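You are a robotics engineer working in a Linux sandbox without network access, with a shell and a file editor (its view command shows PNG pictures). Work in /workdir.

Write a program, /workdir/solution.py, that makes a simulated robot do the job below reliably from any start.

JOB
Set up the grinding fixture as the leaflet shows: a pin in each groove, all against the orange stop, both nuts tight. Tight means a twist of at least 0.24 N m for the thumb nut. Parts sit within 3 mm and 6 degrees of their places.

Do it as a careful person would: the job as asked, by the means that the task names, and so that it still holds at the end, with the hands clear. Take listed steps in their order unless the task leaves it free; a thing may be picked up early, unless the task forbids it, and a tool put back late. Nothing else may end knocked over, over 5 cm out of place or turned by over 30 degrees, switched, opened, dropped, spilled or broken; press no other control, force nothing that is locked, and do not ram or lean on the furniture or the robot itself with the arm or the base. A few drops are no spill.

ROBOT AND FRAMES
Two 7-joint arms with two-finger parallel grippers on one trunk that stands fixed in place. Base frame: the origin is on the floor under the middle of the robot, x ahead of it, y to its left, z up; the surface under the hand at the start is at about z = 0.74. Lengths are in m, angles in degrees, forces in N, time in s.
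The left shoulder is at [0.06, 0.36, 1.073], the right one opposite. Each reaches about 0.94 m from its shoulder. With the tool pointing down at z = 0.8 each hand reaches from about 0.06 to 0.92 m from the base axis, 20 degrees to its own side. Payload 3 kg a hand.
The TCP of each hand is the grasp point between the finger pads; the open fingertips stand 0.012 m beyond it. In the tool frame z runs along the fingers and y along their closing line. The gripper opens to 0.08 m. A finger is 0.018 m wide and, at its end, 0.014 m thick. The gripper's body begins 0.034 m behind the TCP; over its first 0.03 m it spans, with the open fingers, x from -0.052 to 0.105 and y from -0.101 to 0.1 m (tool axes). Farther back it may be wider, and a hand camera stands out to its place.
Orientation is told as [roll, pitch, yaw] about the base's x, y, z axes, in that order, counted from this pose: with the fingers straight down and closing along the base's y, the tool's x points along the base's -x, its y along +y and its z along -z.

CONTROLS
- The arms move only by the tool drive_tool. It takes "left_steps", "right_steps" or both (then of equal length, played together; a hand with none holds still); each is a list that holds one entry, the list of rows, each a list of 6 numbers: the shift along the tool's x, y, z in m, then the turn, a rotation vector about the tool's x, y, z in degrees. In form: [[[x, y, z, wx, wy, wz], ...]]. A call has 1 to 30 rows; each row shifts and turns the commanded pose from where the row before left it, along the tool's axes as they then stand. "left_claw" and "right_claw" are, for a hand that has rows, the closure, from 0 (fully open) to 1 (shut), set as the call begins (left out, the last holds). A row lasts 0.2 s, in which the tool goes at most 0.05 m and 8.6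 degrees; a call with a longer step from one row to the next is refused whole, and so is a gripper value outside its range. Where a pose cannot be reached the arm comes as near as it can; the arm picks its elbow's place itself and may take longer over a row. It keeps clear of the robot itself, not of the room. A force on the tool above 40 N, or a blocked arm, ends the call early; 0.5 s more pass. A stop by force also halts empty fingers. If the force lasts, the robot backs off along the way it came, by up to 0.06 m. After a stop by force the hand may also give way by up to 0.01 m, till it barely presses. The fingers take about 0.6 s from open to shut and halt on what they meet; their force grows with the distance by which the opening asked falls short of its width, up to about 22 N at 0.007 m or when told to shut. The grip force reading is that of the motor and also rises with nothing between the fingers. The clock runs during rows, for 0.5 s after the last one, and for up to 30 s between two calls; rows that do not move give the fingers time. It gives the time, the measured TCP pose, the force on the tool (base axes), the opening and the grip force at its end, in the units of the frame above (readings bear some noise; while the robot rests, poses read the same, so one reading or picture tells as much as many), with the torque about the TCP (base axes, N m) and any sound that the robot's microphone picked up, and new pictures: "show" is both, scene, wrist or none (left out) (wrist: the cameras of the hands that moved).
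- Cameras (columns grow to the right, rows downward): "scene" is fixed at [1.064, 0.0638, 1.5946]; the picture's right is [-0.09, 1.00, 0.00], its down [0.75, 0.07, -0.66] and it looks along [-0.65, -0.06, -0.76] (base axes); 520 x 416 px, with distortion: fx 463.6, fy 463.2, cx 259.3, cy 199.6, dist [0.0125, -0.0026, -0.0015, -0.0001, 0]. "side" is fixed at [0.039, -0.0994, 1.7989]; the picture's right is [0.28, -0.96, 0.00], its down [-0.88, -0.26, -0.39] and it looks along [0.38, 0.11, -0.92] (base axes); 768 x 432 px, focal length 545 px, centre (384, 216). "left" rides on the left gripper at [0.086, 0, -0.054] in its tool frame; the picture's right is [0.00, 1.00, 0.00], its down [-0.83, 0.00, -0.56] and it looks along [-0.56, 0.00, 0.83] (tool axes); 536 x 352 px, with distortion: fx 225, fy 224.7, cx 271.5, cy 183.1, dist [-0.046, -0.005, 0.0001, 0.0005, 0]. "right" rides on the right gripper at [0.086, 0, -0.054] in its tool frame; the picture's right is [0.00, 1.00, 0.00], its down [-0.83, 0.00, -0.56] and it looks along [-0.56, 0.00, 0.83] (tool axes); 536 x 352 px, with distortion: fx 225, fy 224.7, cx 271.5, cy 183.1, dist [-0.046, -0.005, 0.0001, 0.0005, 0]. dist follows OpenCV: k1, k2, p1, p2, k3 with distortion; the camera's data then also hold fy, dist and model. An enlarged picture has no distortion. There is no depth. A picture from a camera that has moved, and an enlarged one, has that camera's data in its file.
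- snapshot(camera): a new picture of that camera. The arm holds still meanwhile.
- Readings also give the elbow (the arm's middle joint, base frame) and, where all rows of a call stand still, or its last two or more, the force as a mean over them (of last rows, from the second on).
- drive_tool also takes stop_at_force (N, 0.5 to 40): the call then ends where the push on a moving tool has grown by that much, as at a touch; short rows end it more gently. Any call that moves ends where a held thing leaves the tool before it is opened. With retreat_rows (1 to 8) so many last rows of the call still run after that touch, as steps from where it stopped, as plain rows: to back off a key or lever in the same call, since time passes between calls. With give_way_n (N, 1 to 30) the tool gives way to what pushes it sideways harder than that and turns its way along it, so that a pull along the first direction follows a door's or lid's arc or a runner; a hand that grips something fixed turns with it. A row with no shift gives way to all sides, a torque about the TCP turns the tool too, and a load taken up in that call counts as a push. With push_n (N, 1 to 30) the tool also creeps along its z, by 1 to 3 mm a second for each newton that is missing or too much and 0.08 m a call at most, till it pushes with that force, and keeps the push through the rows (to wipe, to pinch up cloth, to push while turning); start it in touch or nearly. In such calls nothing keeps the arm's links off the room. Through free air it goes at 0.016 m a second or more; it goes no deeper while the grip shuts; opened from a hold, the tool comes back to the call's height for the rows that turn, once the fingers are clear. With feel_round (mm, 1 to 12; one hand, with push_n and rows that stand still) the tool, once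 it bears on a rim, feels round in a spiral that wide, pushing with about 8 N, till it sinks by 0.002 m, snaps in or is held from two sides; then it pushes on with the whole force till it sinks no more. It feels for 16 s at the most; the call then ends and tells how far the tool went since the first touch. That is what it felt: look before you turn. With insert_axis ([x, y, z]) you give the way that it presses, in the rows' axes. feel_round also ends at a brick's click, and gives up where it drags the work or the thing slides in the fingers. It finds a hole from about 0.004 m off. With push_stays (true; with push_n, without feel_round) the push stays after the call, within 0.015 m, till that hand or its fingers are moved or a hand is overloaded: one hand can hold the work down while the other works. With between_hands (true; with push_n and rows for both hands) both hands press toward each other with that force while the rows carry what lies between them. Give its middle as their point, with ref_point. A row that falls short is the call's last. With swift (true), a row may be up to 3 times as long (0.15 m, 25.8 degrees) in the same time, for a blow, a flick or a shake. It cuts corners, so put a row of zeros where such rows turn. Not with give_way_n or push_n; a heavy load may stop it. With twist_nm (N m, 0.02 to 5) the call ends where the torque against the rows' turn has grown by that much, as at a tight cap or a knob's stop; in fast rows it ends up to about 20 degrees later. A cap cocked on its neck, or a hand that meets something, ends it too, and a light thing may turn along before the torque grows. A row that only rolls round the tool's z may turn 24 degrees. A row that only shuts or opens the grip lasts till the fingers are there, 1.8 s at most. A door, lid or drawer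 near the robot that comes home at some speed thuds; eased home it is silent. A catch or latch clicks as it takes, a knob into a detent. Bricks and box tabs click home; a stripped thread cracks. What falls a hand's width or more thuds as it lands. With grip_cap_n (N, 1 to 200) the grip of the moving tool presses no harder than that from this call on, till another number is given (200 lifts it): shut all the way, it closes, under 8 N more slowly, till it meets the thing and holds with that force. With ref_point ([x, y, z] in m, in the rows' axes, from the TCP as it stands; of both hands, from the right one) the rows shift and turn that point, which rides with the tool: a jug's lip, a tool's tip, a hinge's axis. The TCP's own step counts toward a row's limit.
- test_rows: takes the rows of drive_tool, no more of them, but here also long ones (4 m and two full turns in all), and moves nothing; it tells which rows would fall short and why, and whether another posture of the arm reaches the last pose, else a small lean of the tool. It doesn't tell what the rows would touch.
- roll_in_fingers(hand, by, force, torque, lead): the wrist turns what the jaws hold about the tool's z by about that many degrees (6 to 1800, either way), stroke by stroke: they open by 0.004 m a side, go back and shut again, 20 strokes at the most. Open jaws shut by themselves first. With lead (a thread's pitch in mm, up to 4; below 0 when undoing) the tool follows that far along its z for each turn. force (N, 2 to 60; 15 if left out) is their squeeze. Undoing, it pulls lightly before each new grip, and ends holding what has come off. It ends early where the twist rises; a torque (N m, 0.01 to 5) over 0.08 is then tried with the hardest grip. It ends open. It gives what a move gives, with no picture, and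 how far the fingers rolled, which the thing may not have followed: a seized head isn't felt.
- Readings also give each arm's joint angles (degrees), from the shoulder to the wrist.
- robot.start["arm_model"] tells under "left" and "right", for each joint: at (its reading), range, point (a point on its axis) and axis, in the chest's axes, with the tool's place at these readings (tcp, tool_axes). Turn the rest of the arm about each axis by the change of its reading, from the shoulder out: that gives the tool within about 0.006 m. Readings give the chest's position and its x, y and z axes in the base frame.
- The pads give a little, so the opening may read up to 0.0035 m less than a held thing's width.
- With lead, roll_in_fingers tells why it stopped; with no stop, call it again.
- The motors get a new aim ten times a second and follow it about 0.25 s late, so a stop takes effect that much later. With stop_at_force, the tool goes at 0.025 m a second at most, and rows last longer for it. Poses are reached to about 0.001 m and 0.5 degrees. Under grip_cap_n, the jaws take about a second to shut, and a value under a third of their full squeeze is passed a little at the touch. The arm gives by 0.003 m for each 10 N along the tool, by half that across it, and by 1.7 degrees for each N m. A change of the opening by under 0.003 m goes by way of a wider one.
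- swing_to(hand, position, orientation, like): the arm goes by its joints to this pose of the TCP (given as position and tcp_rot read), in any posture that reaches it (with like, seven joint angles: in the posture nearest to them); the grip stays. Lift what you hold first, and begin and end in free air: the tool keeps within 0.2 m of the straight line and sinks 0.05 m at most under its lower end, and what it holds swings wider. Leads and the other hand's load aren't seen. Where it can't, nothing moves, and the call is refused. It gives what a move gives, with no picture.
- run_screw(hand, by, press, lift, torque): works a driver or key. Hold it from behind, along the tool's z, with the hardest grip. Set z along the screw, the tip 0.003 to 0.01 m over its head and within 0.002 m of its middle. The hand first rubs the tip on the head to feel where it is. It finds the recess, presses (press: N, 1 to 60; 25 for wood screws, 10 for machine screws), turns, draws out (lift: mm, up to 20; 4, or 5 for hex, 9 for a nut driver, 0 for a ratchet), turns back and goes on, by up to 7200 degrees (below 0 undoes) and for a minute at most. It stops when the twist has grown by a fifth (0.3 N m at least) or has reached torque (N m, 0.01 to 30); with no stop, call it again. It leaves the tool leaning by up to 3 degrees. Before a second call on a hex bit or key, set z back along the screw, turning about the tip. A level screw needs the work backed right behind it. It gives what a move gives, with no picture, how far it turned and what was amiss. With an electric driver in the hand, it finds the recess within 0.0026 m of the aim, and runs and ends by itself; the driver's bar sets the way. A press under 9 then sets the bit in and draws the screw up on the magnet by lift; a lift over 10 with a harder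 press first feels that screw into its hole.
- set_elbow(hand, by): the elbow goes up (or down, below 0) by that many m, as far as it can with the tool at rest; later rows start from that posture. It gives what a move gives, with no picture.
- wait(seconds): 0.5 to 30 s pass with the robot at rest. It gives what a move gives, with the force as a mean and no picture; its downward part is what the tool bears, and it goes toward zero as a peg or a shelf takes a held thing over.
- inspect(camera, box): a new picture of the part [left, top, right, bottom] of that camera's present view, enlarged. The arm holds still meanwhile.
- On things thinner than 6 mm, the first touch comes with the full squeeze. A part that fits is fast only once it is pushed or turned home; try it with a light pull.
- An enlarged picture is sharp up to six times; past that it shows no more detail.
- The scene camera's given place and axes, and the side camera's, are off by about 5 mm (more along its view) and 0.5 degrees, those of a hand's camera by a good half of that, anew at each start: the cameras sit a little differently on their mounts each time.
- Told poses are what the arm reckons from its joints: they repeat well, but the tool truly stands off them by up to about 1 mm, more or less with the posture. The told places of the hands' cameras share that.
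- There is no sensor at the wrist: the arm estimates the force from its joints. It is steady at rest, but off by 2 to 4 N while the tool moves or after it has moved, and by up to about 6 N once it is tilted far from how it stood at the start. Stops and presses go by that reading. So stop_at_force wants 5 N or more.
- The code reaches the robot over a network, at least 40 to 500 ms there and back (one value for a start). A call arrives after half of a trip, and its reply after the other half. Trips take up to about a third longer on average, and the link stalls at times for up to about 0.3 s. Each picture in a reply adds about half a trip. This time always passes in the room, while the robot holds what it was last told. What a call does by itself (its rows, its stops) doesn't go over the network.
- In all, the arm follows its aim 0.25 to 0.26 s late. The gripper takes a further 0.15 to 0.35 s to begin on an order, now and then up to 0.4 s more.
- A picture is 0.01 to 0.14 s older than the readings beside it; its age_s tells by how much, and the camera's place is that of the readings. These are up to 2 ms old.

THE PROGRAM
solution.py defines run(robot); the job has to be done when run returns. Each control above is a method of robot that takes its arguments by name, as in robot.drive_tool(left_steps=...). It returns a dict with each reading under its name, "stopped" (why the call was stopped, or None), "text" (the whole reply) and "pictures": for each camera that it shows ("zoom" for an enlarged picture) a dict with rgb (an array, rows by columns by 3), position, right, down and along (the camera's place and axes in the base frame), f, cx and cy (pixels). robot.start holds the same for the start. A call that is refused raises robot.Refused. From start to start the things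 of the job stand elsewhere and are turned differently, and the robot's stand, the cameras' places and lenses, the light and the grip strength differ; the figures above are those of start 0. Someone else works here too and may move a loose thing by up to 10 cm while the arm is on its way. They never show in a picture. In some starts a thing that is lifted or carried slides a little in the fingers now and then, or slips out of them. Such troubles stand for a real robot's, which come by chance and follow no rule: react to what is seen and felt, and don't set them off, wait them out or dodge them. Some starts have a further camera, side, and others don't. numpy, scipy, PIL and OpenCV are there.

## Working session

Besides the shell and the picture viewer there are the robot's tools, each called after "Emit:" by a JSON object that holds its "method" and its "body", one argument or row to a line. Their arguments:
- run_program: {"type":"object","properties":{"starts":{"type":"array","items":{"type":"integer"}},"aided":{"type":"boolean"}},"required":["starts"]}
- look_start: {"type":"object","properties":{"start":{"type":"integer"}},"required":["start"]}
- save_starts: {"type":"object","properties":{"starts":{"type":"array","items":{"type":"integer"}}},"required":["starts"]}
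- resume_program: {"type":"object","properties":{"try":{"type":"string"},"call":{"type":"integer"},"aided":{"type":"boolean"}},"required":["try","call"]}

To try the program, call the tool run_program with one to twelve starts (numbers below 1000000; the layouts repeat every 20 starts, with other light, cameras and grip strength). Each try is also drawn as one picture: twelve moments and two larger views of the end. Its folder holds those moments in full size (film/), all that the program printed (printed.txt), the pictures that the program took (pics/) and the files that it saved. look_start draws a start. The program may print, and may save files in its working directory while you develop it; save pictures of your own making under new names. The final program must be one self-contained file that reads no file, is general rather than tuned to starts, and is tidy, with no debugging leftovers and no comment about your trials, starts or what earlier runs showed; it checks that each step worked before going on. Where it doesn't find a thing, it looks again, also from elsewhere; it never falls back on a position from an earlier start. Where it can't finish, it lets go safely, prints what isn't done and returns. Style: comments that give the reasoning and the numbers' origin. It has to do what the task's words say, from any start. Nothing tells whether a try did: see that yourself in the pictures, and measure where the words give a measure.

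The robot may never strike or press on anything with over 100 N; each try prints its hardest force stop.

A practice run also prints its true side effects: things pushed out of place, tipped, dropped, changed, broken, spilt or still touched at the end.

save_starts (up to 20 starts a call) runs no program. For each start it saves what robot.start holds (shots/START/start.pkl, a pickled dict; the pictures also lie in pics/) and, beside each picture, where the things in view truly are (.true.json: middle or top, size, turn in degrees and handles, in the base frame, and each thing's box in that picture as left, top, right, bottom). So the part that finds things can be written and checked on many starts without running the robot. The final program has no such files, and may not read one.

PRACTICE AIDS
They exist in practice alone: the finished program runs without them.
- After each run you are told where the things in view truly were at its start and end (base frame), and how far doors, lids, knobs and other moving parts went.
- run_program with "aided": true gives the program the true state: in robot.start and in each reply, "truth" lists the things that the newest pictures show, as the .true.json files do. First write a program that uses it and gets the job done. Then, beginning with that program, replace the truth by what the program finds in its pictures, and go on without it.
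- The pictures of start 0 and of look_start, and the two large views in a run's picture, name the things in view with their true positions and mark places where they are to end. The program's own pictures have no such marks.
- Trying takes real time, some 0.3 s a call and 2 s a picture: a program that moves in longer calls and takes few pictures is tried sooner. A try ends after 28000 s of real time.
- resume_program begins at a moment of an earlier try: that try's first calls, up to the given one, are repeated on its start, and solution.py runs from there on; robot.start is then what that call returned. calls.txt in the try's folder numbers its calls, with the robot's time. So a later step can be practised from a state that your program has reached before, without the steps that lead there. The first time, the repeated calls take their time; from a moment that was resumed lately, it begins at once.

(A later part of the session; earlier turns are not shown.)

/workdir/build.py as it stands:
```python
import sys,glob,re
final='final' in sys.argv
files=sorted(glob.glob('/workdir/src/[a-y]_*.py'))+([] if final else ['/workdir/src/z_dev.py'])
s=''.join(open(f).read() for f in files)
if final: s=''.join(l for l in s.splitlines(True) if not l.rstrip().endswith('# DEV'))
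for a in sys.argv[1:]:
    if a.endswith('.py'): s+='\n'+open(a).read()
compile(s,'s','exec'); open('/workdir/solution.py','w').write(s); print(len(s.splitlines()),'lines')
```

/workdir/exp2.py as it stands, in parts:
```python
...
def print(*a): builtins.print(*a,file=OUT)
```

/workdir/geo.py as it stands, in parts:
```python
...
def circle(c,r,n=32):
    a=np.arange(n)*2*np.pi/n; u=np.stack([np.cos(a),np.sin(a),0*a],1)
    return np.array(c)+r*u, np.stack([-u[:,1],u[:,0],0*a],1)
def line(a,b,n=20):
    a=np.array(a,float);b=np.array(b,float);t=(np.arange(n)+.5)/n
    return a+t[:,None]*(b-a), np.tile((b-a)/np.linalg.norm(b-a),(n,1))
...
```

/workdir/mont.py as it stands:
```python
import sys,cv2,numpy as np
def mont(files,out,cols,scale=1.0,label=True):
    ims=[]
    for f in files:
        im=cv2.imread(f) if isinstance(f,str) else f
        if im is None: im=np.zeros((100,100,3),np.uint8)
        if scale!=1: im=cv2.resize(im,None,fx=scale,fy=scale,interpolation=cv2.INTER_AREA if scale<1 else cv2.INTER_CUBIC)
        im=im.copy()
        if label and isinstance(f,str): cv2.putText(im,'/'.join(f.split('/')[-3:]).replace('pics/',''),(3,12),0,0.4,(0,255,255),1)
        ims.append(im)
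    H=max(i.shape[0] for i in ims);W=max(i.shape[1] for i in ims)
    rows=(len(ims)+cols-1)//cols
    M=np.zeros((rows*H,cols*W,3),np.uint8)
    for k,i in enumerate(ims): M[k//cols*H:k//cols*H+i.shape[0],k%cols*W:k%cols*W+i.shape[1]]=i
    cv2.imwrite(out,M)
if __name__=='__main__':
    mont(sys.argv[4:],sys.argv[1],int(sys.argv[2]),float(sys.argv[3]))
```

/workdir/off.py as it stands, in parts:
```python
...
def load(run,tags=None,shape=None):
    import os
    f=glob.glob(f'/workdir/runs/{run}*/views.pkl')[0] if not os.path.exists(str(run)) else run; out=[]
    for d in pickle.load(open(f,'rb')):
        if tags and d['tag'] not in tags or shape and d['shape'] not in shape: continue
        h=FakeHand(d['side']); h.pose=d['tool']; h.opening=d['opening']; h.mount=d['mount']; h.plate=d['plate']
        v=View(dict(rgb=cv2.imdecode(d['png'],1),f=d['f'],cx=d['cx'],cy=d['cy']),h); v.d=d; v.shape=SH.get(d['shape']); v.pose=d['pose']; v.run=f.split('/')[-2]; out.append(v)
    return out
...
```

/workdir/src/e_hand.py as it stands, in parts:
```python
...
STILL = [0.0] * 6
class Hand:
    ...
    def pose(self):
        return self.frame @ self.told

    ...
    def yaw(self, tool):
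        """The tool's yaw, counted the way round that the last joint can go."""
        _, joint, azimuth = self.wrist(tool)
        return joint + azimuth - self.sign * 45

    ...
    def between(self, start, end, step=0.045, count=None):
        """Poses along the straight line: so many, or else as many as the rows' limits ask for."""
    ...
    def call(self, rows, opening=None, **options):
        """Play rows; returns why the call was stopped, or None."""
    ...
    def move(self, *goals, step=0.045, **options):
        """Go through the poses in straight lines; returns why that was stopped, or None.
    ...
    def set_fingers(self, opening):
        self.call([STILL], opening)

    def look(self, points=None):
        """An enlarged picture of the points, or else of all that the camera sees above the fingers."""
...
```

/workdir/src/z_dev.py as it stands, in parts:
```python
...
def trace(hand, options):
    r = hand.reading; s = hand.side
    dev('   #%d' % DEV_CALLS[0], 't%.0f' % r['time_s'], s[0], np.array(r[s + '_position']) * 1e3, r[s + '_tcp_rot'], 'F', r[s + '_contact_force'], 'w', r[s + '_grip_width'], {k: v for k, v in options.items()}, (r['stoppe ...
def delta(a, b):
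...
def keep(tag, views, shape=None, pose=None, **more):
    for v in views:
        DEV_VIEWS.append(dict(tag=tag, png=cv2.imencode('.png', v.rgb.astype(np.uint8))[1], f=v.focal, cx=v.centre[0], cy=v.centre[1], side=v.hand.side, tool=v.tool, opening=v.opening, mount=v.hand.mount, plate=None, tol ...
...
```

```bash
cd /workdir; grep -n -B8 -m1 "blocked" runs/014_start0/dev.txt | cut -c1-220; grep -v "^ *#" runs/014_start0/dev.txt | grep -E "CLUTTER|SEEK|PLAN|PUT|TROUBLE" | head -14 | cut -c1-330; grep -E "^(TURN|NUT|OPEN|PUSH|TIGHT|real)" runs/014_start1/dev.txt | cut -c1-170
```

```text
101-   #95 t234 l [357.5 297.5 798.1] [0.3, 29.7, -103.7] F [-0.9, 1.0, 0.8] w 0.000 {} stopped in row 29 (left hand): the held thing left the tool; the commanded pose is now the measured one 
102-TROUBLE the dowel slipped out of the fingers
103-   #96 t240 l [ 350.1  499.1 1049.3] [0.2, 0.0, -0.2] F [-1.7, 0.5, 0.2] w 0.000 {}  
104-   #97 t248 r [375.5 295.9 880.4] [-0.1, -0.2, 0.1] F [0.6, 1.2, 1.7] w 0.080 {'right_claw': 0.0}  
105-   #99 t254 r [360.  314.6 880.1] [-0.2, 0.0, 90.2] F [0.2, 2.2, 0.9] w 0.080 {'right_claw': 0.0}  
106-   #101 t260 r [301.2 298.8 868.5] [-0.1, 19.7, 179.8] F [0.1, 2.1, 0.9] w 0.080 {'right_claw': 0.0}  
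107-SEEK dowel [358.25 297.63 760.  ] 0.060 0.562 0 ('[350.22 345.01 740.58]', '[ 0.   -0.01 -0.  ]')
108-PLAN dowel left 3.123 [ 0.    0.   30.89] lean 30.000 at [350.22 345.01 740.  ]
109:   #103 t270 r [ 330.2 -178.   985.9] [-0.3, 7.9, 72.6] F [-0.9, 0.8, -0.4] w 0.080 {} stopped in row 27 (right hand): the arm was blocked (forearm on something outside); the commanded pose is now the measured one 
CLUTTER [([90, 45], [22, 16, 12]), ([88, -44], [6, 12, 8]), ([89, -37], [3, 8, 12]), ([98, -47], [10, 5, 12])]
PLAN dowel right 3.119 [ 0.    0.   30.89] lean 30.000 at [414.5  89.5 740. ]
PLAN dowel left 3.154 [ 0.    0.   30.89] lean 30.000 at [633.5 166.  740. ]
PLAN dowel left 3.101 [ 0.    0.   30.89] lean 30.000 at [312.5 124.  740. ]
PLAN dowel left 3.121 [ 0.    0.   30.89] lean 30.000 at [614.  419.5 740. ]
TROUBLE the dowel slipped out of the fingers
SEEK dowel [358.25 297.63 760.  ] 0.060 0.562 0 ('[350.22 345.01 740.58]', '[ 0.   -0.01 -0.  ]')
PLAN dowel left 3.123 [ 0.    0.   30.89] lean 30.000 at [350.22 345.01 740.  ]
TROUBLE the right hand did not get there (stopped in row 27 (right hand): the arm was blocked (forearm on something outside); the commanded pose is now the measured one)
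PLAN dowel left 3.123 [ 0.    0.   30.89] lean 30.000 at [350.22 345.01 740.  ]
TROUBLE the right hand did not get there (stopped in row 3 (right hand): the arm was blocked (forearm on something outside); the commanded pose is now the measured one)
PLAN dowel left 3.123 [ 0.    0.   30.89] lean 30.000 at [350.22 345.01 740.  ]
TROUBLE the right hand did not get there (stopped in row 3 (right hand): the arm was blocked (forearm on something outside); the commanded pose is now the measured one)
PLAN dowel left 3.123 [ 0.    0.   30.89] lean 30.000 at [350.22 345.01 740.  ]
PUSH 21.486 [-0.42 -0.1   0.  ][-0.  -0.  -0.1]
PUSH 22.136 [-0.38 -0.59  0.7 ][-0.   0.  -0.1]
PUSH 21.971 [-0.17  0.2   0.  ][ 0.1 -0.   0. ]
PUSH 22.371 [ 0.78  0.21 -0.1 ][ 0.   0.1 -0. ]
PUSH 22.587 [ 1.09 -0.1  -0.1 ][0. 0. 0.]
PUSH 21.685 [ 0.42 -0.59  0.1 ][-0. -0. -0.]
TURN 280 280.199 [0.22, 0.09, 0.07] None
TURN 280 280.301 [0.25, -0.09, 0.1] None
TURN 280 280.500 [0.34, 0.04, 0.13] None
TURN 280 280.000 [0.15, 0.08, 0.07] None
TURN 280 280.200 [0.22, -0.06, 0.12] None
TURN 150.814 151.301 [0.23, 0.24, 0.16] None
NUT 0.649 [ 0. -0.  2.][0. 0. 0.] [0.03 0.1  1.8 ][-0.  0.  0.]
TURN 280 279.900 [0.37, 0.0, 0.08] None
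TURN 55.408 55.502 [0.38, -0.22, 0.06] None
NUT 0.417 [ 0.  -0.   0.4][0. 0. 0.] [-0.1   0.    0.76][-0. -0.  0.]
TURN 280 280.099 [0.15, 0.11, 0.07] None
TURN 280 280.199 [0.13, 0.0, 0.13] None
TURN 280 280.601 [0.43, -0.13, 0.11] None
TURN 280 280.202 [0.39, -0.03, 0.07] None
TURN 280 280.501 [0.25, -0.17, 0.04] None
TURN 203.455 203.800 [0.3, -0.18, 0.07] None
NUT 0.617 [0. 0. 2.][ 0.  0. -0.] [0.08 0.03 1.84][-0.  0. -0.]
TURN 280 280.400 [0.41, -0.02, 0.03] None
TURN 66.129 66.499 [0.12, -0.03, 0.11] None
NUT 0.452 [0.  0.  0.4][ 0.  0. -0.] [-0.03  0.01  0.79][-0. -0.  0.]
TIGHTEN at call 417
TURN 270 269.800 [0.22, -0.32, 0.02] None
TURN 270 58.900 [0.35, -0.09, -0.03] stopped in row 13 (right hand): the torque grew by the amount asked; the commanded pose is now the measured one
OPEN [0.25, 0.01, 0.12]
TURN 270 270.000 [0.29, -0.05, 0.08] None
TURN 270 78.100 [0.35, 0.0, 0.03] stopped in row 18 (right hand): the torque grew by the amount asked; the commanded pose is now the measured one
OPEN [0.19, -0.02, 0.09]
TURN 270 33.600 [0.38, 0.06, 0.07] stopped in row 9 (right hand): the torque grew by the amount asked; the commanded pose is now the measured one
OPEN [0.27, 0.05, 0.04]
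real time 1014.502 cpu 60.559
```

View /workdir/runs/014_start0/film.png

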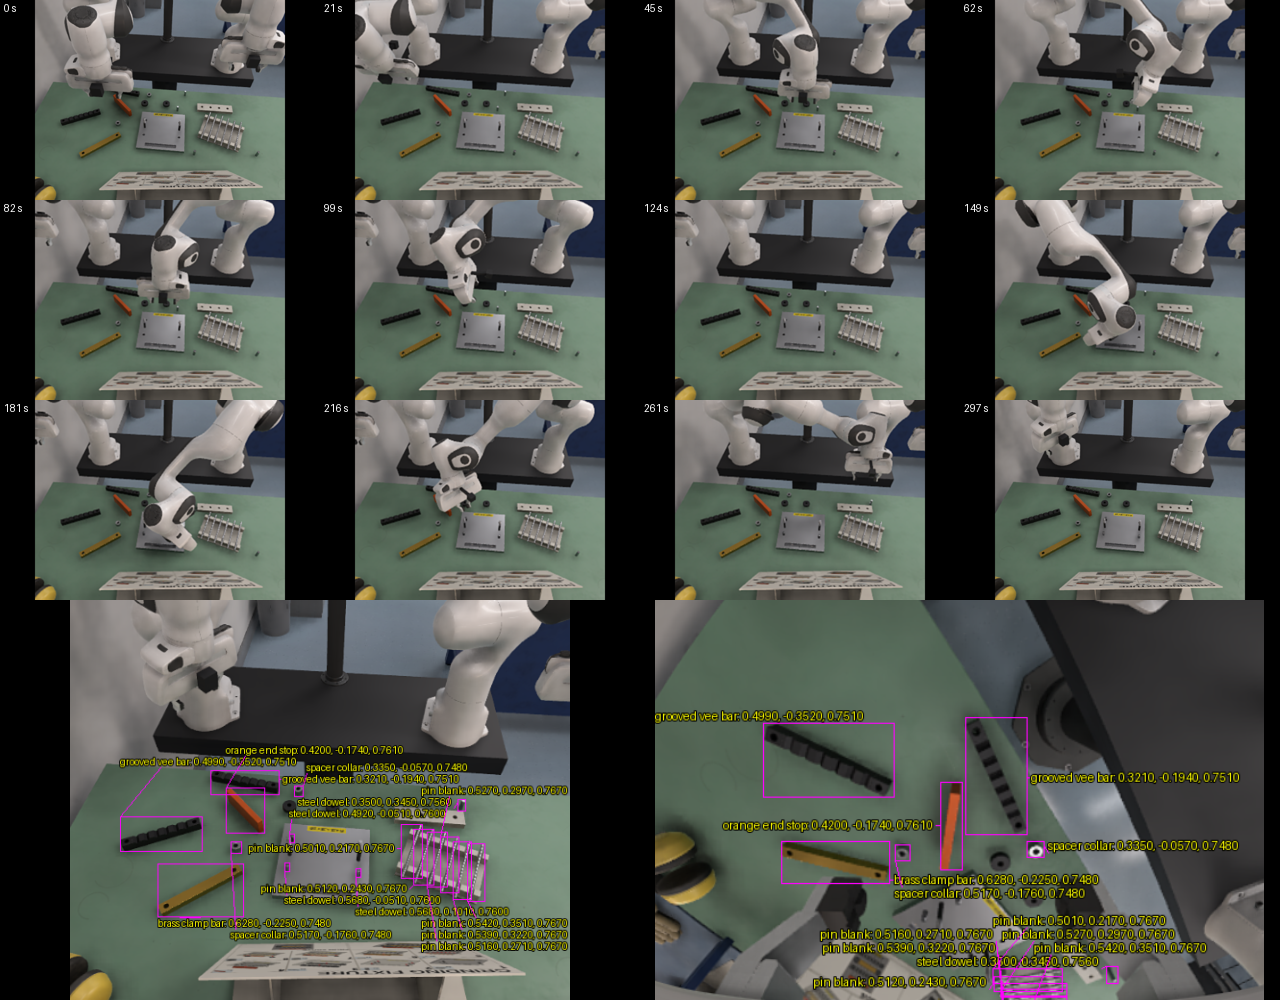

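```bash
cd /workdir; ls runs/014_start0/film; sed -n '100,104p' runs/014_start0/calls.txt | cut -c1-300; python3 - <<'E'
import pickle,numpy as np
np.set_printoptions(precision=3,suppress=True)
s=pickle.load(open('shots/0/start.pkl','rb'))
for j in s['arm_model']['right']['joints'] if 'joints' in s['arm_model']['right'] else s['arm_model']['right']: print(j)
print({k:v for k,v in s['arm_model']['right'].items() if k!='joints'})
from mont import mont
import cv2
ims=[cv2.imread(f'shots/{n}/pics/000_scene.png') for n in (0,1,2,3,4,5,6,7,8,9,10,11)]
mont(ims,'view/a.png',4,.6)
E
```

```text
00_0s.png
01_21s.png
02_45s.png
03_62s.png
04_82s.png
05_99s.png
06_124s.png
07_149s.png
08_181s.png
09_216s.png
10_261s.png
11_297s.png
100 254.3 s inspect
101 260.4 s drive_tool
102 260.8 s inspect
103 270.1 s drive_tool
104 272.9 s drive_tool
at
range
point
axis
slides
tcp
tool_axes
{'at': [15.03, 5.41, 5.25, 116.82, -0.57, 57.8, 20.58], 'range': [[-164.0, 164.0], [-99.0, 99.0], [-164.0, 164.0], [6.0, 174.0], [-164.0, 164.0], [-33.0, 179.0], [-209.0, 119.0]], 'point': [[0.06, -0.36, 0.0], [0.06, -0.36, 0.0], [0.0888, -0.3523, 0.3146], [0.1658, -0.3238, 0.3069], [0.5115, -0.195, 0.172], [0.5115, -0.195, 0.172], [0.5939, -0.1641, 0.065]], 'axis': [[0.0, 0.0, 1.0], [-0.2593, 0.9658, 0.0], [0.091, 0.0244, 0.9956], [-0.3461, 0.9382, 0.0086], [0.7922, 0.2972, -0.5329], [-0.3511, 0.9364, 0.0003], [-0.0002, 0.0002, -1.0]], 'slides': [False, False, False, False, False, False, False], 'tcp': [0.5938, -0.1641, -0.035], 'tool_axes': [[-1.0, 0.0005, 0.0002], [0.0005, 1.0, 0.0002], [-0.0002, 0.0002, -1.0]]}
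```

View /workdir/view/a.png

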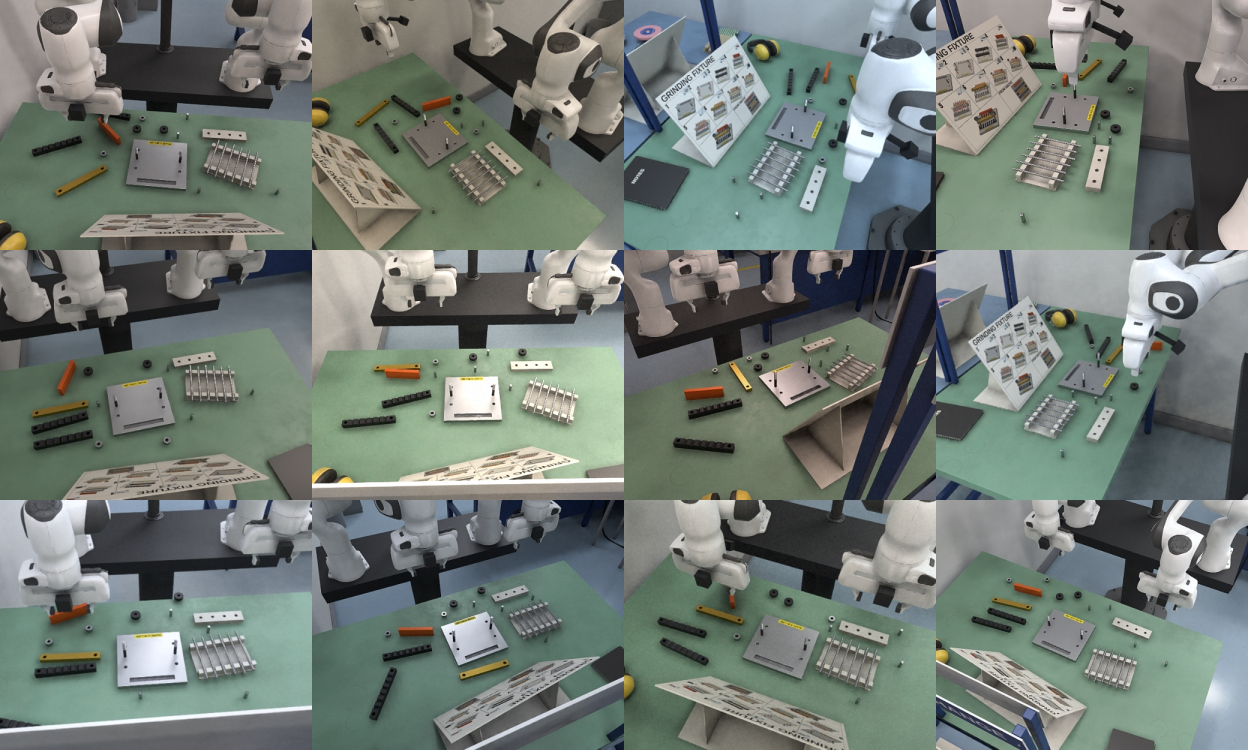

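```bash
cd /workdir; python3 - <<'E'
def sub(f,a,b,n=1):
    s=open(f).read(); assert a in s,(f,a); open(f,'w').write(s.replace(a,b,n))
sub('/workdir/src/z_dev.py',"'w', r[s + '_grip_width'],","'w', r[s + '_grip_width'], 'J', np.round(r[s + '_joint angles']).astype(int).tolist(), 'E', np.round(np.array(r[s + '_elbow']) * 100).astype(int).tolist(),")
E
cat > x_e.py <<'E'
def real_run(robot):
    robot.start['pictures']={'right':robot.snapshot(camera='right')['pictures']['right']}; h=Hand(robot,'right')
    def st(t): print(t,np.round(h.pose[:3,3]*100).astype(int),round(h.yaw(h.pose)),np.round(h.reading['right_joint angles']).astype(int),np.round(np.array(h.reading['right_elbow'])*100).astype(int))
    st('start')
    for p in h.between(h.pose,h.rest,count=8)[:4]:
        s=h.move(p); st(s)
    h.reading=robot.set_elbow(hand='right',by=0.3); st('up'); print(h.reading['text'][:200])
    for p in h.between(h.pose,h.rest,count=4):
        s=h.move(p); st(s)
    h.reading=robot.set_elbow(hand='right',by=0.3); st('up')
E
python3 build.py x_e.py
```

```text
1625 lines
```

Emit:
{"method": "resume_program", "body": {
  "try": "014_start0",
  "call": 101
}}

```text
start 0: the program ran to its end; ended at 281 s after 11 calls; force stops 0; side effects: pressed on wallx+ with the arm or base; picture: runs/015_start0/film.png
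truly, at the start (base frame, m): steel dowel middle [0.313, 0.123, 0.756], turned 120.0 degrees; steel dowel middle [0.614, 0.42, 0.756], turned 34.0 degrees; steel dowel middle [0.633, 0.166, 0.756], turned 76.0 degrees; steel dowel middle [0.413, 0.089, 0.756], turned -173.0 degrees; grooved vee bar middle [0.499, -0.352, 0.751], turned -63.0 degrees; grooved vee bar middle [0.321, -0.194, 0.751], turned 81.0 degrees; orange end stop middle [0.42, -0.174, 0.761], turned -133.0 degrees; pin blank middle [0.542, 0.351, 0.767], turned -108.0 degrees; pin blank middle [0.539, 0.322, 0.767], turned -108.0 degrees; pin blank middle [0.527, 0.297, 0.767], turned -108.0 degrees; pin blank middle [0.516, 0.271, 0.767], turned -108.0 degrees; pin blank middle [0.512, 0.243, 0.767], turned -108.0 degrees; pin blank middle [0.501, 0.217, 0.767], turned -108.0 degrees; brass clamp bar middle [0.628, -0.225, 0.748], turned -51.0 degrees; spacer collar middle [0.517, -0.176, 0.748], turned 136.0 degrees; spacer collar middle [0.335, -0.057, 0.748], turned -3.0 degrees
truly, at the end (base frame, m): steel dowel middle [0.492, -0.051, 0.76], turned 89.0 degrees; steel dowel middle [0.35, 0.345, 0.756], turned -15.0 degrees; steel dowel middle [0.568, 0.101, 0.76], turned 136.0 degrees; steel dowel middle [0.568, -0.051, 0.76], turned 112.0 degrees; grooved vee bar middle [0.499, -0.352, 0.751], turned -63.0 degrees; grooved vee bar middle [0.321, -0.194, 0.751], turned 81.0 degrees; orange end stop middle [0.42, -0.174, 0.761], turned -133.0 degrees; pin blank middle [0.542, 0.351, 0.767], turned -108.0 degrees; pin blank middle [0.539, 0.322, 0.767], turned -108.0 degrees; pin blank middle [0.527, 0.297, 0.767], turned -108.0 degrees; pin blank middle [0.516, 0.271, 0.767], turned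 -108.0 degrees; pin blank middle [0.512, 0.243, 0.767], turned -108.0 degrees; pin blank middle [0.501, 0.217, 0.767], turned -108.0 degrees; brass clamp bar middle [0.628, -0.225, 0.748], turned -51.0 degrees; spacer collar middle [0.517, -0.176, 0.748], turned 136.0 degrees; spacer collar middle [0.335, -0.057, 0.748], turned -3.0 degrees
start [30 30 87] 180 [ 32  55  54  91 -71  66 -69] [ 27 -15 121]
None [31 20 89] 157 [ 18  43  59 109 -62  66 -50] [ 27 -21 127]
None [31 10 91] 135 [  0  30  68 125 -50  61 -37] [ 25 -28 133]
None [32  0 94] 112 [-38  20  96 140 -36  56 -29] [ 19 -36 137]
None [ 33 -10  96] 90 [-70  35 117 151 -42  64 -11] [ 18 -48 135]
up [ 33 -10  96] 90 [-92  22 138 153 -26  55 -23] [ 11 -42 139]
time_s: 270.3
left_position: [0.3499, 0.4996, 1.0498]
left_tcp_rot: [0.2, 0.0, -0.3]
left_contact_force: [-1.0, 1.2, 0.3]
left_moment: [-0.04, -0.19, 0.01]
left_grip_width: 0.0
left_finger_force: 16.8
None [ 33 -20  98] 68 [-110   39  140  161  -31   63  -11] [  6 -52 136]
stopped in row 4 (right hand): the arm was blocked (forearm on something outside); the commanded pose is now the measured one [ 33 -25  99] 56 [-122   45  144  164  -30   65   -9] [  1 -54 134]
stopped in row 2 (right hand): the arm was blocked (forearm on something outside); the commanded pose is now the measured one [ 33 -26 100] 53 [-125   46  145  164  -30   66   -8] [ -1 -54 134]
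stopped in row 3 (right hand): the arm was blocked (forearm on something outside); the commanded pose is now the measured one [ 33 -28  99] 49 [-130   48  146  165  -30   67   -8] [ -2 -53 134]
up [ 33 -28  99] 49 [-140   44  157  166  -22   63  -15] [ -4 -49 135]
```

```bash
cd /workdir; cat > t9.py <<'E'
import pickle,numpy as np,cv2
from mont import mont
ims=[]
for n in range(20):
    s=pickle.load(open(f'shots/{n}/start.pkl','rb'))
    X,Y=np.meshgrid(np.arange(1.2,-0.3,-0.006),np.arange(0.9,-1.0,-0.006),indexing='ij'); P=np.dstack([X,Y,np.full(X.shape,.74)])
    out=np.zeros(X.shape+(3,),np.uint8); best=np.zeros(X.shape)
    for k,p in s['pictures'].items():
        R=np.array([p['right'],p['down'],p['along']]); L=(P-p['position'])@R.T; z=np.maximum(L[...,2],1e-3); u,v=L[...,0]/z,L[...,1]/z
        r2=u*u+v*v; d=p.get('dist') or [0,0]; f=1+d[0]*r2+d[1]*r2*r2
        U,V=u*f*p['f']+p['cx'],v*f*p['f']+p['cy']; im=np.asarray(p['rgb']); ok=(L[...,2]>0)&(U>0)&(V>0)&(U<im.shape[1]-1)&(V<im.shape[0]-1)&(r2<3)
        w=cv2.remap(im,U.astype('f4'),V.astype('f4'),1); g=np.log(w+5.); g=g[...,1]-(g[...,0]+g[...,2])/2
        sc=ok*(1+(g>.12)*2+(k=='scene')*.5); out[sc>best]=w[sc>best]; best=np.maximum(best,sc)
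    out=out[...,::-1].copy()
    def px(x,y): return int((0.9-y)/.006),int((1.2-x)/.006)
    for y in(.36,-.36): cv2.circle(out,px(.06,y),4,(0,0,255),-1)
    for y in(.6,-.6): cv2.line(out,px(0,y),px(.8,y),(0,255,255),1)
    cv2.putText(out,str(n),(4,18),0,.6,(255,255,255),2); ims.append(out)
mont(ims,'view/a.png',5,1)
E
python3 t9.py
```

```text
Traceback (most recent call last):
  File "/workdir/t9.py", line 10, in <module>
    r2=u*u+v*v; d=p.get('dist') or [0,0]; f=1+d[0]*r2+d[1]*r2*r2
                  ^^^^^^^^^^^^^^^^^^^^^^
ValueError: The truth value of an array with more than one element is ambiguous. Use a.any() or a.all()
```

View /workdir/view/a.png

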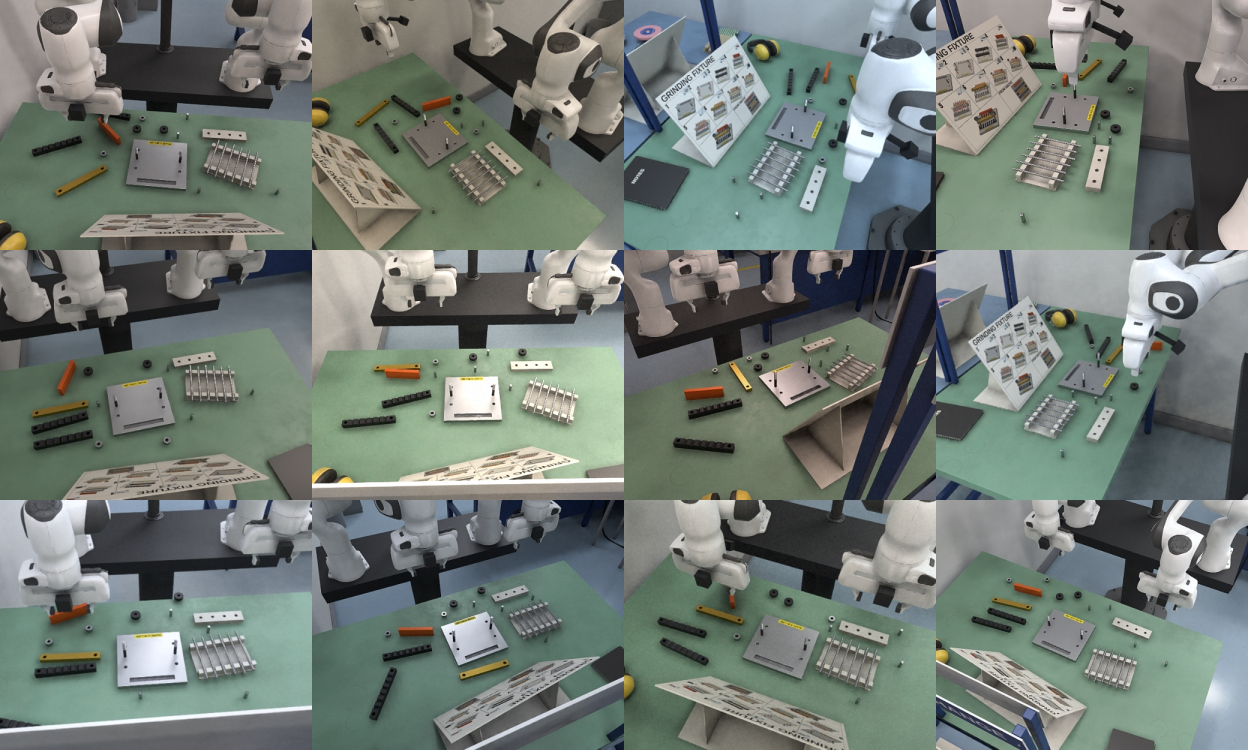

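```bash
cd /workdir; sed -i "s/d=p.get('dist') or \[0,0\]/d=p.get('dist',[0,0])/" t9.py; python3 t9.py && echo ok
```

```text
ok
```

View /workdir/view/a.png

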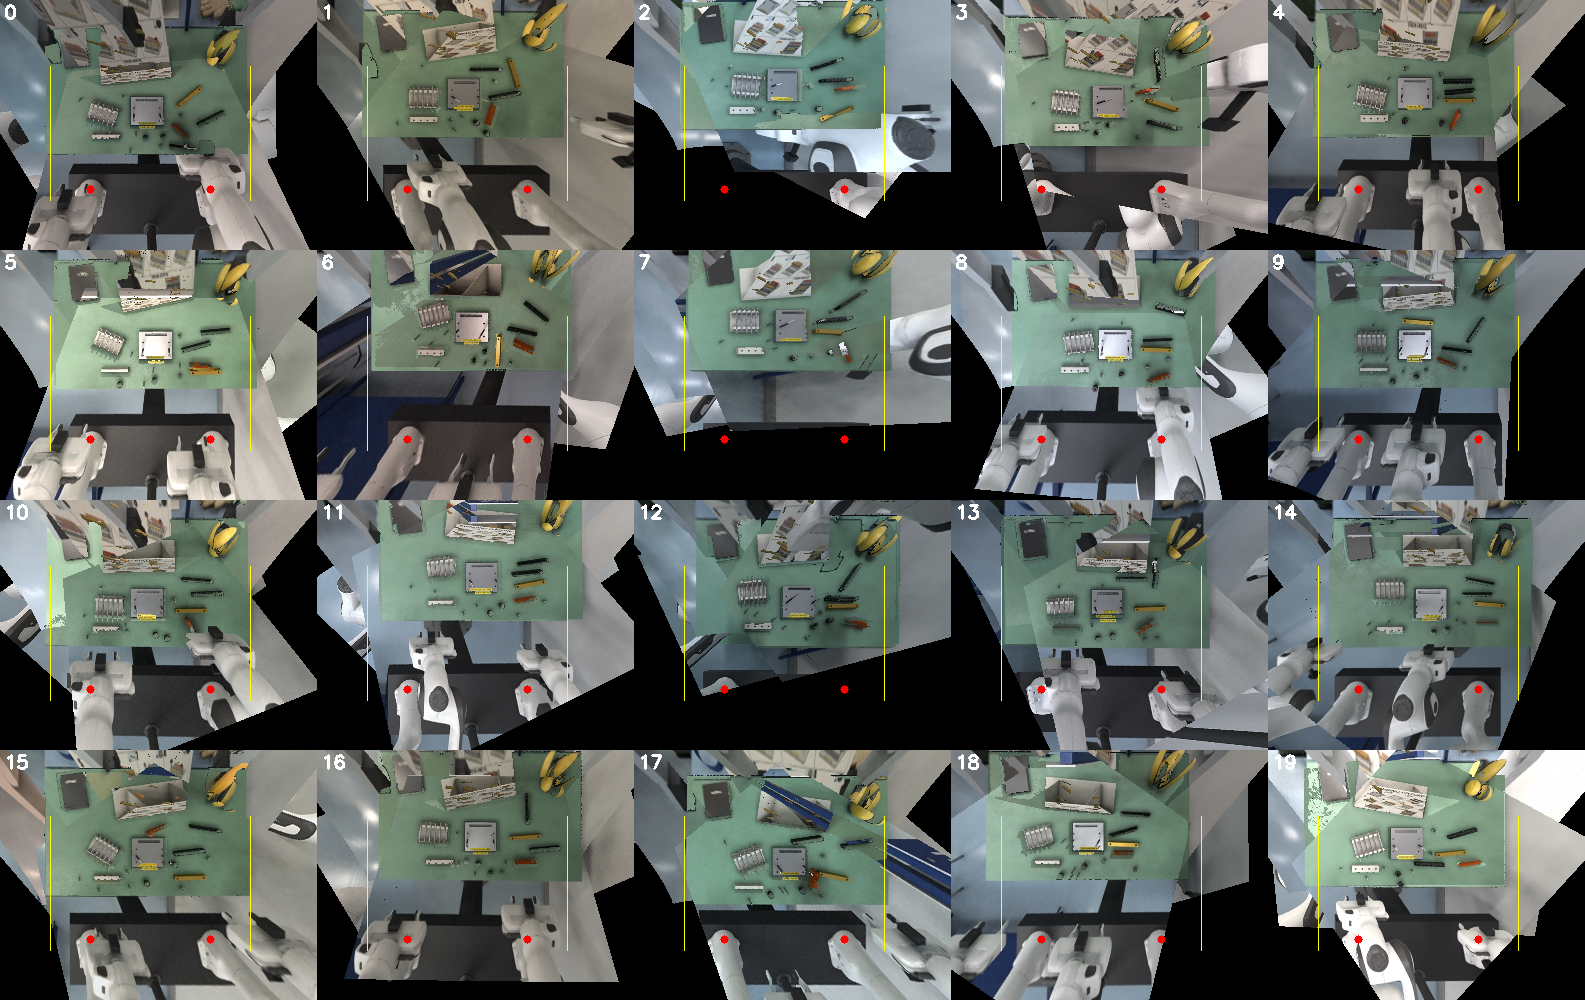

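```bash
cd /workdir; grep -E "^ *#(41[5-9]|42[0-3]) " runs/014_start1/dev.txt | cut -c1-130; grep -E "^(SEAT|CHECK) (collar|thumb|brass|stop)" runs/014_start1/dev.txt
cat > x_e.py <<'E'
def real_run(robot):
    robot.start['pictures']={'right':robot.snapshot(camera='right')['pictures']['right']}; h=Hand(robot,'right'); top=h.pose
    def M(): return h.reading['right_moment'][2]
    def roll(deg,per,lead=1.5e-3,**k):
        n=int(round(abs(deg)/per)); y0=h.yaw(h.pose)
        st=h.call([[0,0,lead*deg/n/360,0,0,deg/n]]*n+[STILL]*3,**k)
        return '%.0f/%.2f%s'%(y0-h.yaw(h.pose),M(),'S' if st else '')
    print(*[roll(6,3) for i in range(12)]); print(*[roll(4,2) for i in range(12)])
    print('back',*[roll(-2,1) for i in range(14)])
    h.set_fingers(0.046); print('open',M())
    keep('x',h.look())
E
python3 build.py x_e.py
```

```text
   #415 t885 r [633.   99.9 830.6] [-0.1, 0.3, 158.0] F [-1.3, -3.9, 0.8] w 0.034 {'twist_nm': 0.3}  
   #416 t887 r [632.9  99.9 830.6] [-0.1, 0.2, 157.8] F [0.5, -0.6, 0.8] w 0.070 {'right_claw': 0.12499999999999989}  
   #418 t891 r [631.3 102.9 860.1] [0.1, 0.2, -135.5] F [0.3, -2.1, 1.0] w 0.046 {'right_claw': 0.42500000000000004}  
   #419 t892 r [631.3 102.8 860.1] [0.1, 0.2, -135.5] F [0.5, -2.2, 1.0] w 0.046 {'right_claw': 0.42500000000000004}  
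   #420 t893 r [630.8 100.6 831.2] [0.0, 0.0, -136.0] F [-0.2, -2.1, 1.4] w 0.046 {}  
   #421 t895 r [630.9 100.5 831.1] [0.0, 0.0, -136.1] F [0.9, -2.7, 0.7] w 0.034 {'right_claw': 1.0}  
   #422 t901 r [631.1 100.8 830.8] [0.0, -0.2, 74.1] F [2.0, 0.2, 0.6] w 0.034 {'twist_nm': 0.4}  
   #423 t908 r [631.1 100.7 830.4] [0.1, -0.1, -45.9] F [-0.3, 0.2, 0.3] w 0.034 {'twist_nm': 0.4}  
SEAT stop [ 0.51  0.28 -0.7 ][-0.09  0.02 -0.09]
CHECK stop 0.941 [-0.53 -0.81  0.32][-1.49  0.37  0.04]
SEAT brass bar [1.02 0.58 0.  ][-0.03 -0.1   0.14]
CHECK brass bar 0.900 [0.23 0.54 0.13][-0.05  0.1   0.16]
SEAT collar [0.41 0.11 0.4 ][-0.01 -0.21 -0.08]
CHECK collar 0.871 [ 0.15 -0.02  0.28][ 0.07 -0.    0.  ]
SEAT collar [0.38 0.24 0.46][-0.02 -0.03  0.12]
CHECK collar 0.830 [0.21 0.43 0.44][ 0.06 -0.03 -0.  ]
SEAT thumb nut [-0.08  0.3   8.47][-0.02  0.08 -0.18]
SEAT thumb nut [-0.23  0.57  8.69][-0.23 -0.13  0.02]
1626 lines
```

Emit:
{"method": "resume_program", "body": {
  "try": "014_start1",
  "call": 422
}}

```text
start 1: the program ran to its end; ended at 966 s after 42 calls; force stops 0; side effects: none; picture: runs/016_start1/film.png
truly, at the start (base frame, m): steel dowel middle [0.469, 0.42, 0.756], turned 174.0 degrees; steel dowel middle [0.437, 0.087, 0.756], turned -4.0 degrees; steel dowel middle [0.513, 0.041, 0.756], turned -177.0 degrees; steel dowel middle [0.81, 0.273, 0.756], turned 135.0 degrees; grooved vee bar middle [0.636, -0.214, 0.751], turned -80.0 degrees; grooved vee bar middle [0.789, -0.102, 0.751], turned -89.0 degrees; orange end stop middle [0.524, -0.127, 0.761], turned -17.0 degrees; pin blank middle [0.615, 0.333, 0.767], turned -91.0 degrees; pin blank middle [0.62, 0.305, 0.767], turned -91.0 degrees; pin blank middle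 [0.617, 0.277, 0.767], turned -91.0 degrees; pin blank middle [0.613, 0.249, 0.767], turned -91.0 degrees; pin blank middle [0.619, 0.221, 0.767], turned -91.0 degrees; pin blank middle [0.615, 0.193, 0.767], turned -91.0 degrees; brass clamp bar middle [0.768, -0.269, 0.748], turned 17.0 degrees; spacer collar middle [0.485, 0.102, 0.748], turned -86.0 degrees; spacer collar middle [0.721, -0.157, 0.748], turned 102.0 degrees
truly, at the end (base frame, m): steel dowel middle [0.592, -0.051, 0.76], turned 79.0 degrees; steel dowel middle [0.668, 0.101, 0.76], turned 101.0 degrees; steel dowel middle [0.668, -0.051, 0.76], turned 52.0 degrees; steel dowel middle [0.592, 0.101, 0.76], turned 149.0 degrees; grooved vee bar middle [0.669, 0.025, 0.767], turned -90.0 degrees; grooved vee bar middle [0.593, 0.025, 0.767], turned -90.0 degrees; orange end stop middle [0.713, 0.025, 0.765], turned -90.0 degrees; pin blank middle [0.631, -0.008, 0.777], turned -90.0 degrees; pin blank middle [0.631, 0.014, 0.777], turned 90.0 degrees; pin blank middle [0.631, 0.036, 0.777], turned -90.0 degrees; pin blank middle [0.631, 0.058, 0.777], turned -90.0 degrees; pin blank middle [0.632, 0.08, 0.777], turned 90.0 degrees; pin blank middle [0.631, -0.03, 0.777], turned -90.0 degrees; brass clamp bar middle [0.63, 0.026, 0.788], turned 90.0 degrees; spacer collar middle [0.631, 0.101, 0.804], turned -116.0 degrees; spacer collar middle [0.63, -0.051, 0.805], turned 132.0 degrees
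6/0.04 6/0.07 6/0.02 6/0.10 6/0.08 6/0.17 6/0.09 6/0.20 6/0.15 6/0.08 6/0.12 6/0.13
4/0.00 4/-0.04 4/0.07 4/0.17 4/0.25 4/0.14 4/0.05 4/0.20 4/0.18 4/0.16 4/0.10 4/0.26
back -2/0.22 -2/0.07 -2/-0.04 -2/-0.04 -2/0.04 -2/0.05 -2/0.07 -2/0.04 -2/0.08 -2/-0.08 -2/0.11 -2/0.12 -2/0.09 -2/0.03
open 0.06
```

```bash
cd /workdir; grep -E "^ *#(42[4-8]) " runs/014_start1/dev.txt | cut -c1-130
python3 - <<'E'
s=open('x_e.py').read()
s=s.replace("print(*[roll(6,3) for i in range(12)]); print(*[roll(4,2) for i in range(12)])","print(M(),*[roll(8,4) for i in range(12)]); print(*[roll(10,5) for i in range(14)]); print(h.reading['text'][-300:])").replace("range(14)])\n    h.set","range(10)])\n    h.set")
open('x_e.py','w').write(s)
E
python3 build.py x_e.py
```

```text
   #424 t910 r [631.  100.6 831.2] [0.1, -0.1, -45.9] F [0.1, -0.1, 1.1] w 0.046 {'right_claw': 0.42500000000000004}  
   #425 t917 r [630.6 100.7 831.2] [0.1, -0.2, -167.8] F [-0.3, 1.2, 1.1] w 0.046 {}  
   #426 t918 r [631.  100.5 831.7] [-0.2, -0.1, -136.2] F [0.4, -2.1, 1.0] w 0.046 {}  
   #427 t921 r [631.  100.6 831.8] [-0.2, -0.1, -136.2] F [1.0, -1.4, 1.0] w 0.034 {'right_claw': 1.0}  
   #428 t926 r [631.5 100.6 831.6] [0.0, -0.1, 164.9] F [1.6, 0.4, -0.2] w 0.033 {'twist_nm': 0.4} stopped in row 13 (right hand):
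1626 lines
```

Emit:
{"method": "resume_program", "body": {
  "try": "014_start1",
  "call": 426
}}

```text
start 1: the program ran to its end; ended at 977 s after 40 calls; force stops 0; side effects: none; picture: runs/017_start1/film.png
truly, at the start (base frame, m): steel dowel middle [0.469, 0.42, 0.756], turned 174.0 degrees; steel dowel middle [0.437, 0.087, 0.756], turned -4.0 degrees; steel dowel middle [0.513, 0.041, 0.756], turned -177.0 degrees; steel dowel middle [0.81, 0.273, 0.756], turned 135.0 degrees; grooved vee bar middle [0.636, -0.214, 0.751], turned -80.0 degrees; grooved vee bar middle [0.789, -0.102, 0.751], turned -89.0 degrees; orange end stop middle [0.524, -0.127, 0.761], turned -17.0 degrees; pin blank middle [0.615, 0.333, 0.767], turned -91.0 degrees; pin blank middle [0.62, 0.305, 0.767], turned -91.0 degrees; pin blank middle [0.617, 0.277, 0.767], turned -91.0 degrees; pin blank middle [0.613, 0.249, 0.767], turned -91.0 degrees; pin blank middle [0.619, 0.221, 0.767], turned -91.0 degrees; pin blank middle [0.615, 0.193, 0.767], turned -91.0 degrees; brass clamp bar middle [0.768, -0.269, 0.748], turned 17.0 degrees; spacer collar middle [0.485, 0.102, 0.748], turned -86.0 degrees; spacer collar middle [0.721, -0.157, 0.748], turned 102.0 degrees
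truly, at the end (base frame, m): steel dowel middle [0.592, -0.051, 0.76], turned 79.0 degrees; steel dowel middle [0.592, 0.101, 0.76], turned 149.0 degrees; grooved vee bar middle [0.669, 0.025, 0.767], turned -90.0 degrees; grooved vee bar middle [0.593, 0.025, 0.767], turned -90.0 degrees; orange end stop middle [0.713, 0.025, 0.765], turned -90.0 degrees; pin blank middle [0.631, -0.008, 0.777], turned -90.0 degrees; pin blank middle [0.631, 0.014, 0.777], turned 90.0 degrees; pin blank middle [0.631, 0.036, 0.777], turned -90.0 degrees; pin blank middle [0.631, 0.058, 0.777], turned -90.0 degrees; pin blank middle [0.631, 0.08, 0.777], turned 90.0 degrees; pin blank middle [0.631, -0.03, 0.777], turned -90.0 degrees; brass clamp bar middle [0.63, 0.026, 0.788], turned 90.0 degrees; spacer collar middle [0.63, 0.101, 0.804], turned -116.0 degrees; spacer collar middle [0.63, -0.051, 0.805], turned 132.0 degrees; thumb nut middle [0.63, -0.051, 0.823], turned -137.0 degrees; thumb nut middle [0.63, 0.101, 0.822], turned -107.0 degrees
0.07 8/0.12 8/0.10 8/0.06 8/0.03 8/0.04 8/0.14 8/0.24 8/0.15 8/0.06 8/0.12 8/0.03 8/0.14
10/0.10 10/0.23 10/0.21 10/0.12 10/0.02 10/0.02 10/0.13 10/0.06 10/0.07 10/0.13 10/0.15 10/-0.05 10/0.06 10/0.06
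: 0.0458
right_finger_force: 0.1
right_joint angles: [35.6, 49.9, 4.4, 78.8, -4.1, 51.5, 52.9]
right_elbow: [0.2961, -0.1829, 1.2141]
right joints allow a turn about the tool's z of: [80.0, -280.0]
chest position: [0.0, -0.0001, 1.0728]
chest axes: [[1.0, 0.0, 0.0], [0.0, 1.0, 0.0], [0.0, 0.0, 1.0]]
back -2/0.07 -2/0.01 -2/0.05 -2/0.04 -2/0.14 -2/0.07 -2/0.04 -2/0.14 -2/0.13 -2/0.07
open 0.09
```

Emit:
{"method": "resume_program", "body": {
  "try": "014_start1",
  "call": 427
}}

```text
start 1: the program ran to its end; ended at 980 s after 40 calls; force stops 0; side effects: none; picture: runs/018_start1/film.png
truly, at the start (base frame, m): steel dowel middle [0.469, 0.42, 0.756], turned 174.0 degrees; steel dowel middle [0.437, 0.087, 0.756], turned -4.0 degrees; steel dowel middle [0.513, 0.041, 0.756], turned -177.0 degrees; steel dowel middle [0.81, 0.273, 0.756], turned 135.0 degrees; grooved vee bar middle [0.636, -0.214, 0.751], turned -80.0 degrees; grooved vee bar middle [0.789, -0.102, 0.751], turned -89.0 degrees; orange end stop middle [0.524, -0.127, 0.761], turned -17.0 degrees; pin blank middle [0.615, 0.333, 0.767], turned -91.0 degrees; pin blank middle [0.62, 0.305, 0.767], turned -91.0 degrees; pin blank middle [0.617, 0.277, 0.767], turned -91.0 degrees; pin blank middle [0.613, 0.249, 0.767], turned -91.0 degrees; pin blank middle [0.619, 0.221, 0.767], turned -91.0 degrees; pin blank middle [0.615, 0.193, 0.767], turned -91.0 degrees; brass clamp bar middle [0.768, -0.269, 0.748], turned 17.0 degrees; spacer collar middle [0.485, 0.102, 0.748], turned -86.0 degrees; spacer collar middle [0.721, -0.157, 0.748], turned 102.0 degrees
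truly, at the end (base frame, m): steel dowel middle [0.592, -0.051, 0.76], turned 79.0 degrees; steel dowel middle [0.668, -0.051, 0.76], turned 52.0 degrees; steel dowel middle [0.592, 0.101, 0.76], turned 149.0 degrees; grooved vee bar middle [0.669, 0.025, 0.767], turned -90.0 degrees; grooved vee bar middle [0.593, 0.025, 0.767], turned -90.0 degrees; orange end stop middle [0.714, 0.025, 0.765], turned -90.0 degrees; pin blank middle [0.631, -0.008, 0.777], turned -90.0 degrees; pin blank middle [0.631, 0.014, 0.777], turned 90.0 degrees; pin blank middle [0.631, 0.036, 0.777], turned -90.0 degrees; pin blank middle [0.631, 0.058, 0.777], turned -90.0 degrees; pin blank middle [0.632, 0.08, 0.777], turned 90.0 degrees; pin blank middle [0.631, -0.03, 0.777], turned -90.0 degrees; brass clamp bar middle [0.63, 0.025, 0.788], turned 90.0 degrees; spacer collar middle [0.631, 0.101, 0.803], turned -116.0 degrees; spacer collar middle [0.63, -0.051, 0.805], turned 132.0 degrees; thumb nut middle [0.63, -0.051, 0.823], turned -137.0 degrees
0.04 8/0.06 8/0.02 8/0.11 8/0.13 8/0.25 8/0.14 8/0.18 8/0.19 8/0.30 8/0.43 8/0.36 8/0.10
11/0.19 9/0.36 10/0.19 10/0.02 10/0.16 10/0.13 10/0.05 10/0.36 10/0.16 10/0.11 10/0.04 10/0.24 10/0.32 10/0.34
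 0.0326
right_finger_force: 19.3
right_joint angles: [35.7, 49.9, 4.2, 78.9, -4.2, 51.4, 52.9]
right_elbow: [0.2961, -0.1829, 1.2141]
right joints allow a turn about the tool's z of: [80.0, -280.0]
chest position: [0.0, -0.0001, 1.0728]
chest axes: [[1.0, 0.0, 0.0], [0.0, 1.0, 0.0], [0.0, 0.0, 1.0]]
back -2/0.09 -2/-0.02 -2/0.13 -2/0.09 -2/-0.08 -2/-0.07 -2/0.04 -2/-0.13 -2/0.05 -2/-0.04
open 0.07
```

```bash
cd /workdir; cat > x_e.py <<'E'
def real_run(robot):
    robot.start['pictures']={'right':robot.snapshot(camera='right')['pictures']['right']}; h=Hand(robot,'right'); top=h.pose
    def M(): return h.reading['right_moment'][2]
    def nut(full=False):
        T=robot.snapshot(camera='right')['truth']; T=T['things'] if isinstance(T,dict) else T
        n=[t for t in T if 'nut' in t['name'] and t['centre'][1]>0.05]
        return n if full else (n[0]['yaw'] if n else None)
    def roll(deg,per,lead=1.5e-3,**k):
        n=int(round(abs(deg)/per)); y0=h.yaw(h.pose)
        st=h.call([[0,0,lead*deg/n/360,0,0,deg/n]]*n+[STILL]*2,**k)
        return '%.0f/%.2f%s/n%s'%(y0-h.yaw(h.pose),M(),'S' if st else '',nut())
    print(nut(True))
    print(*[roll(20,5) for i in range(13)])
    h.set_fingers(0.046); print('open',M(),nut()); h.move(top); h.set_fingers(0)
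    print(nut(),*[roll(30,10) for i in range(4)])
    h.reading=robot.roll_in_fingers(hand='right',by=90,force=60,torque=0.3,lead=1.5); t=h.reading['text']; print([l for l in t.split('\n') if not l.startswith(('left','right_','chest'))],nut())
E
python3 build.py x_e.py
```

```text
1631 lines
```

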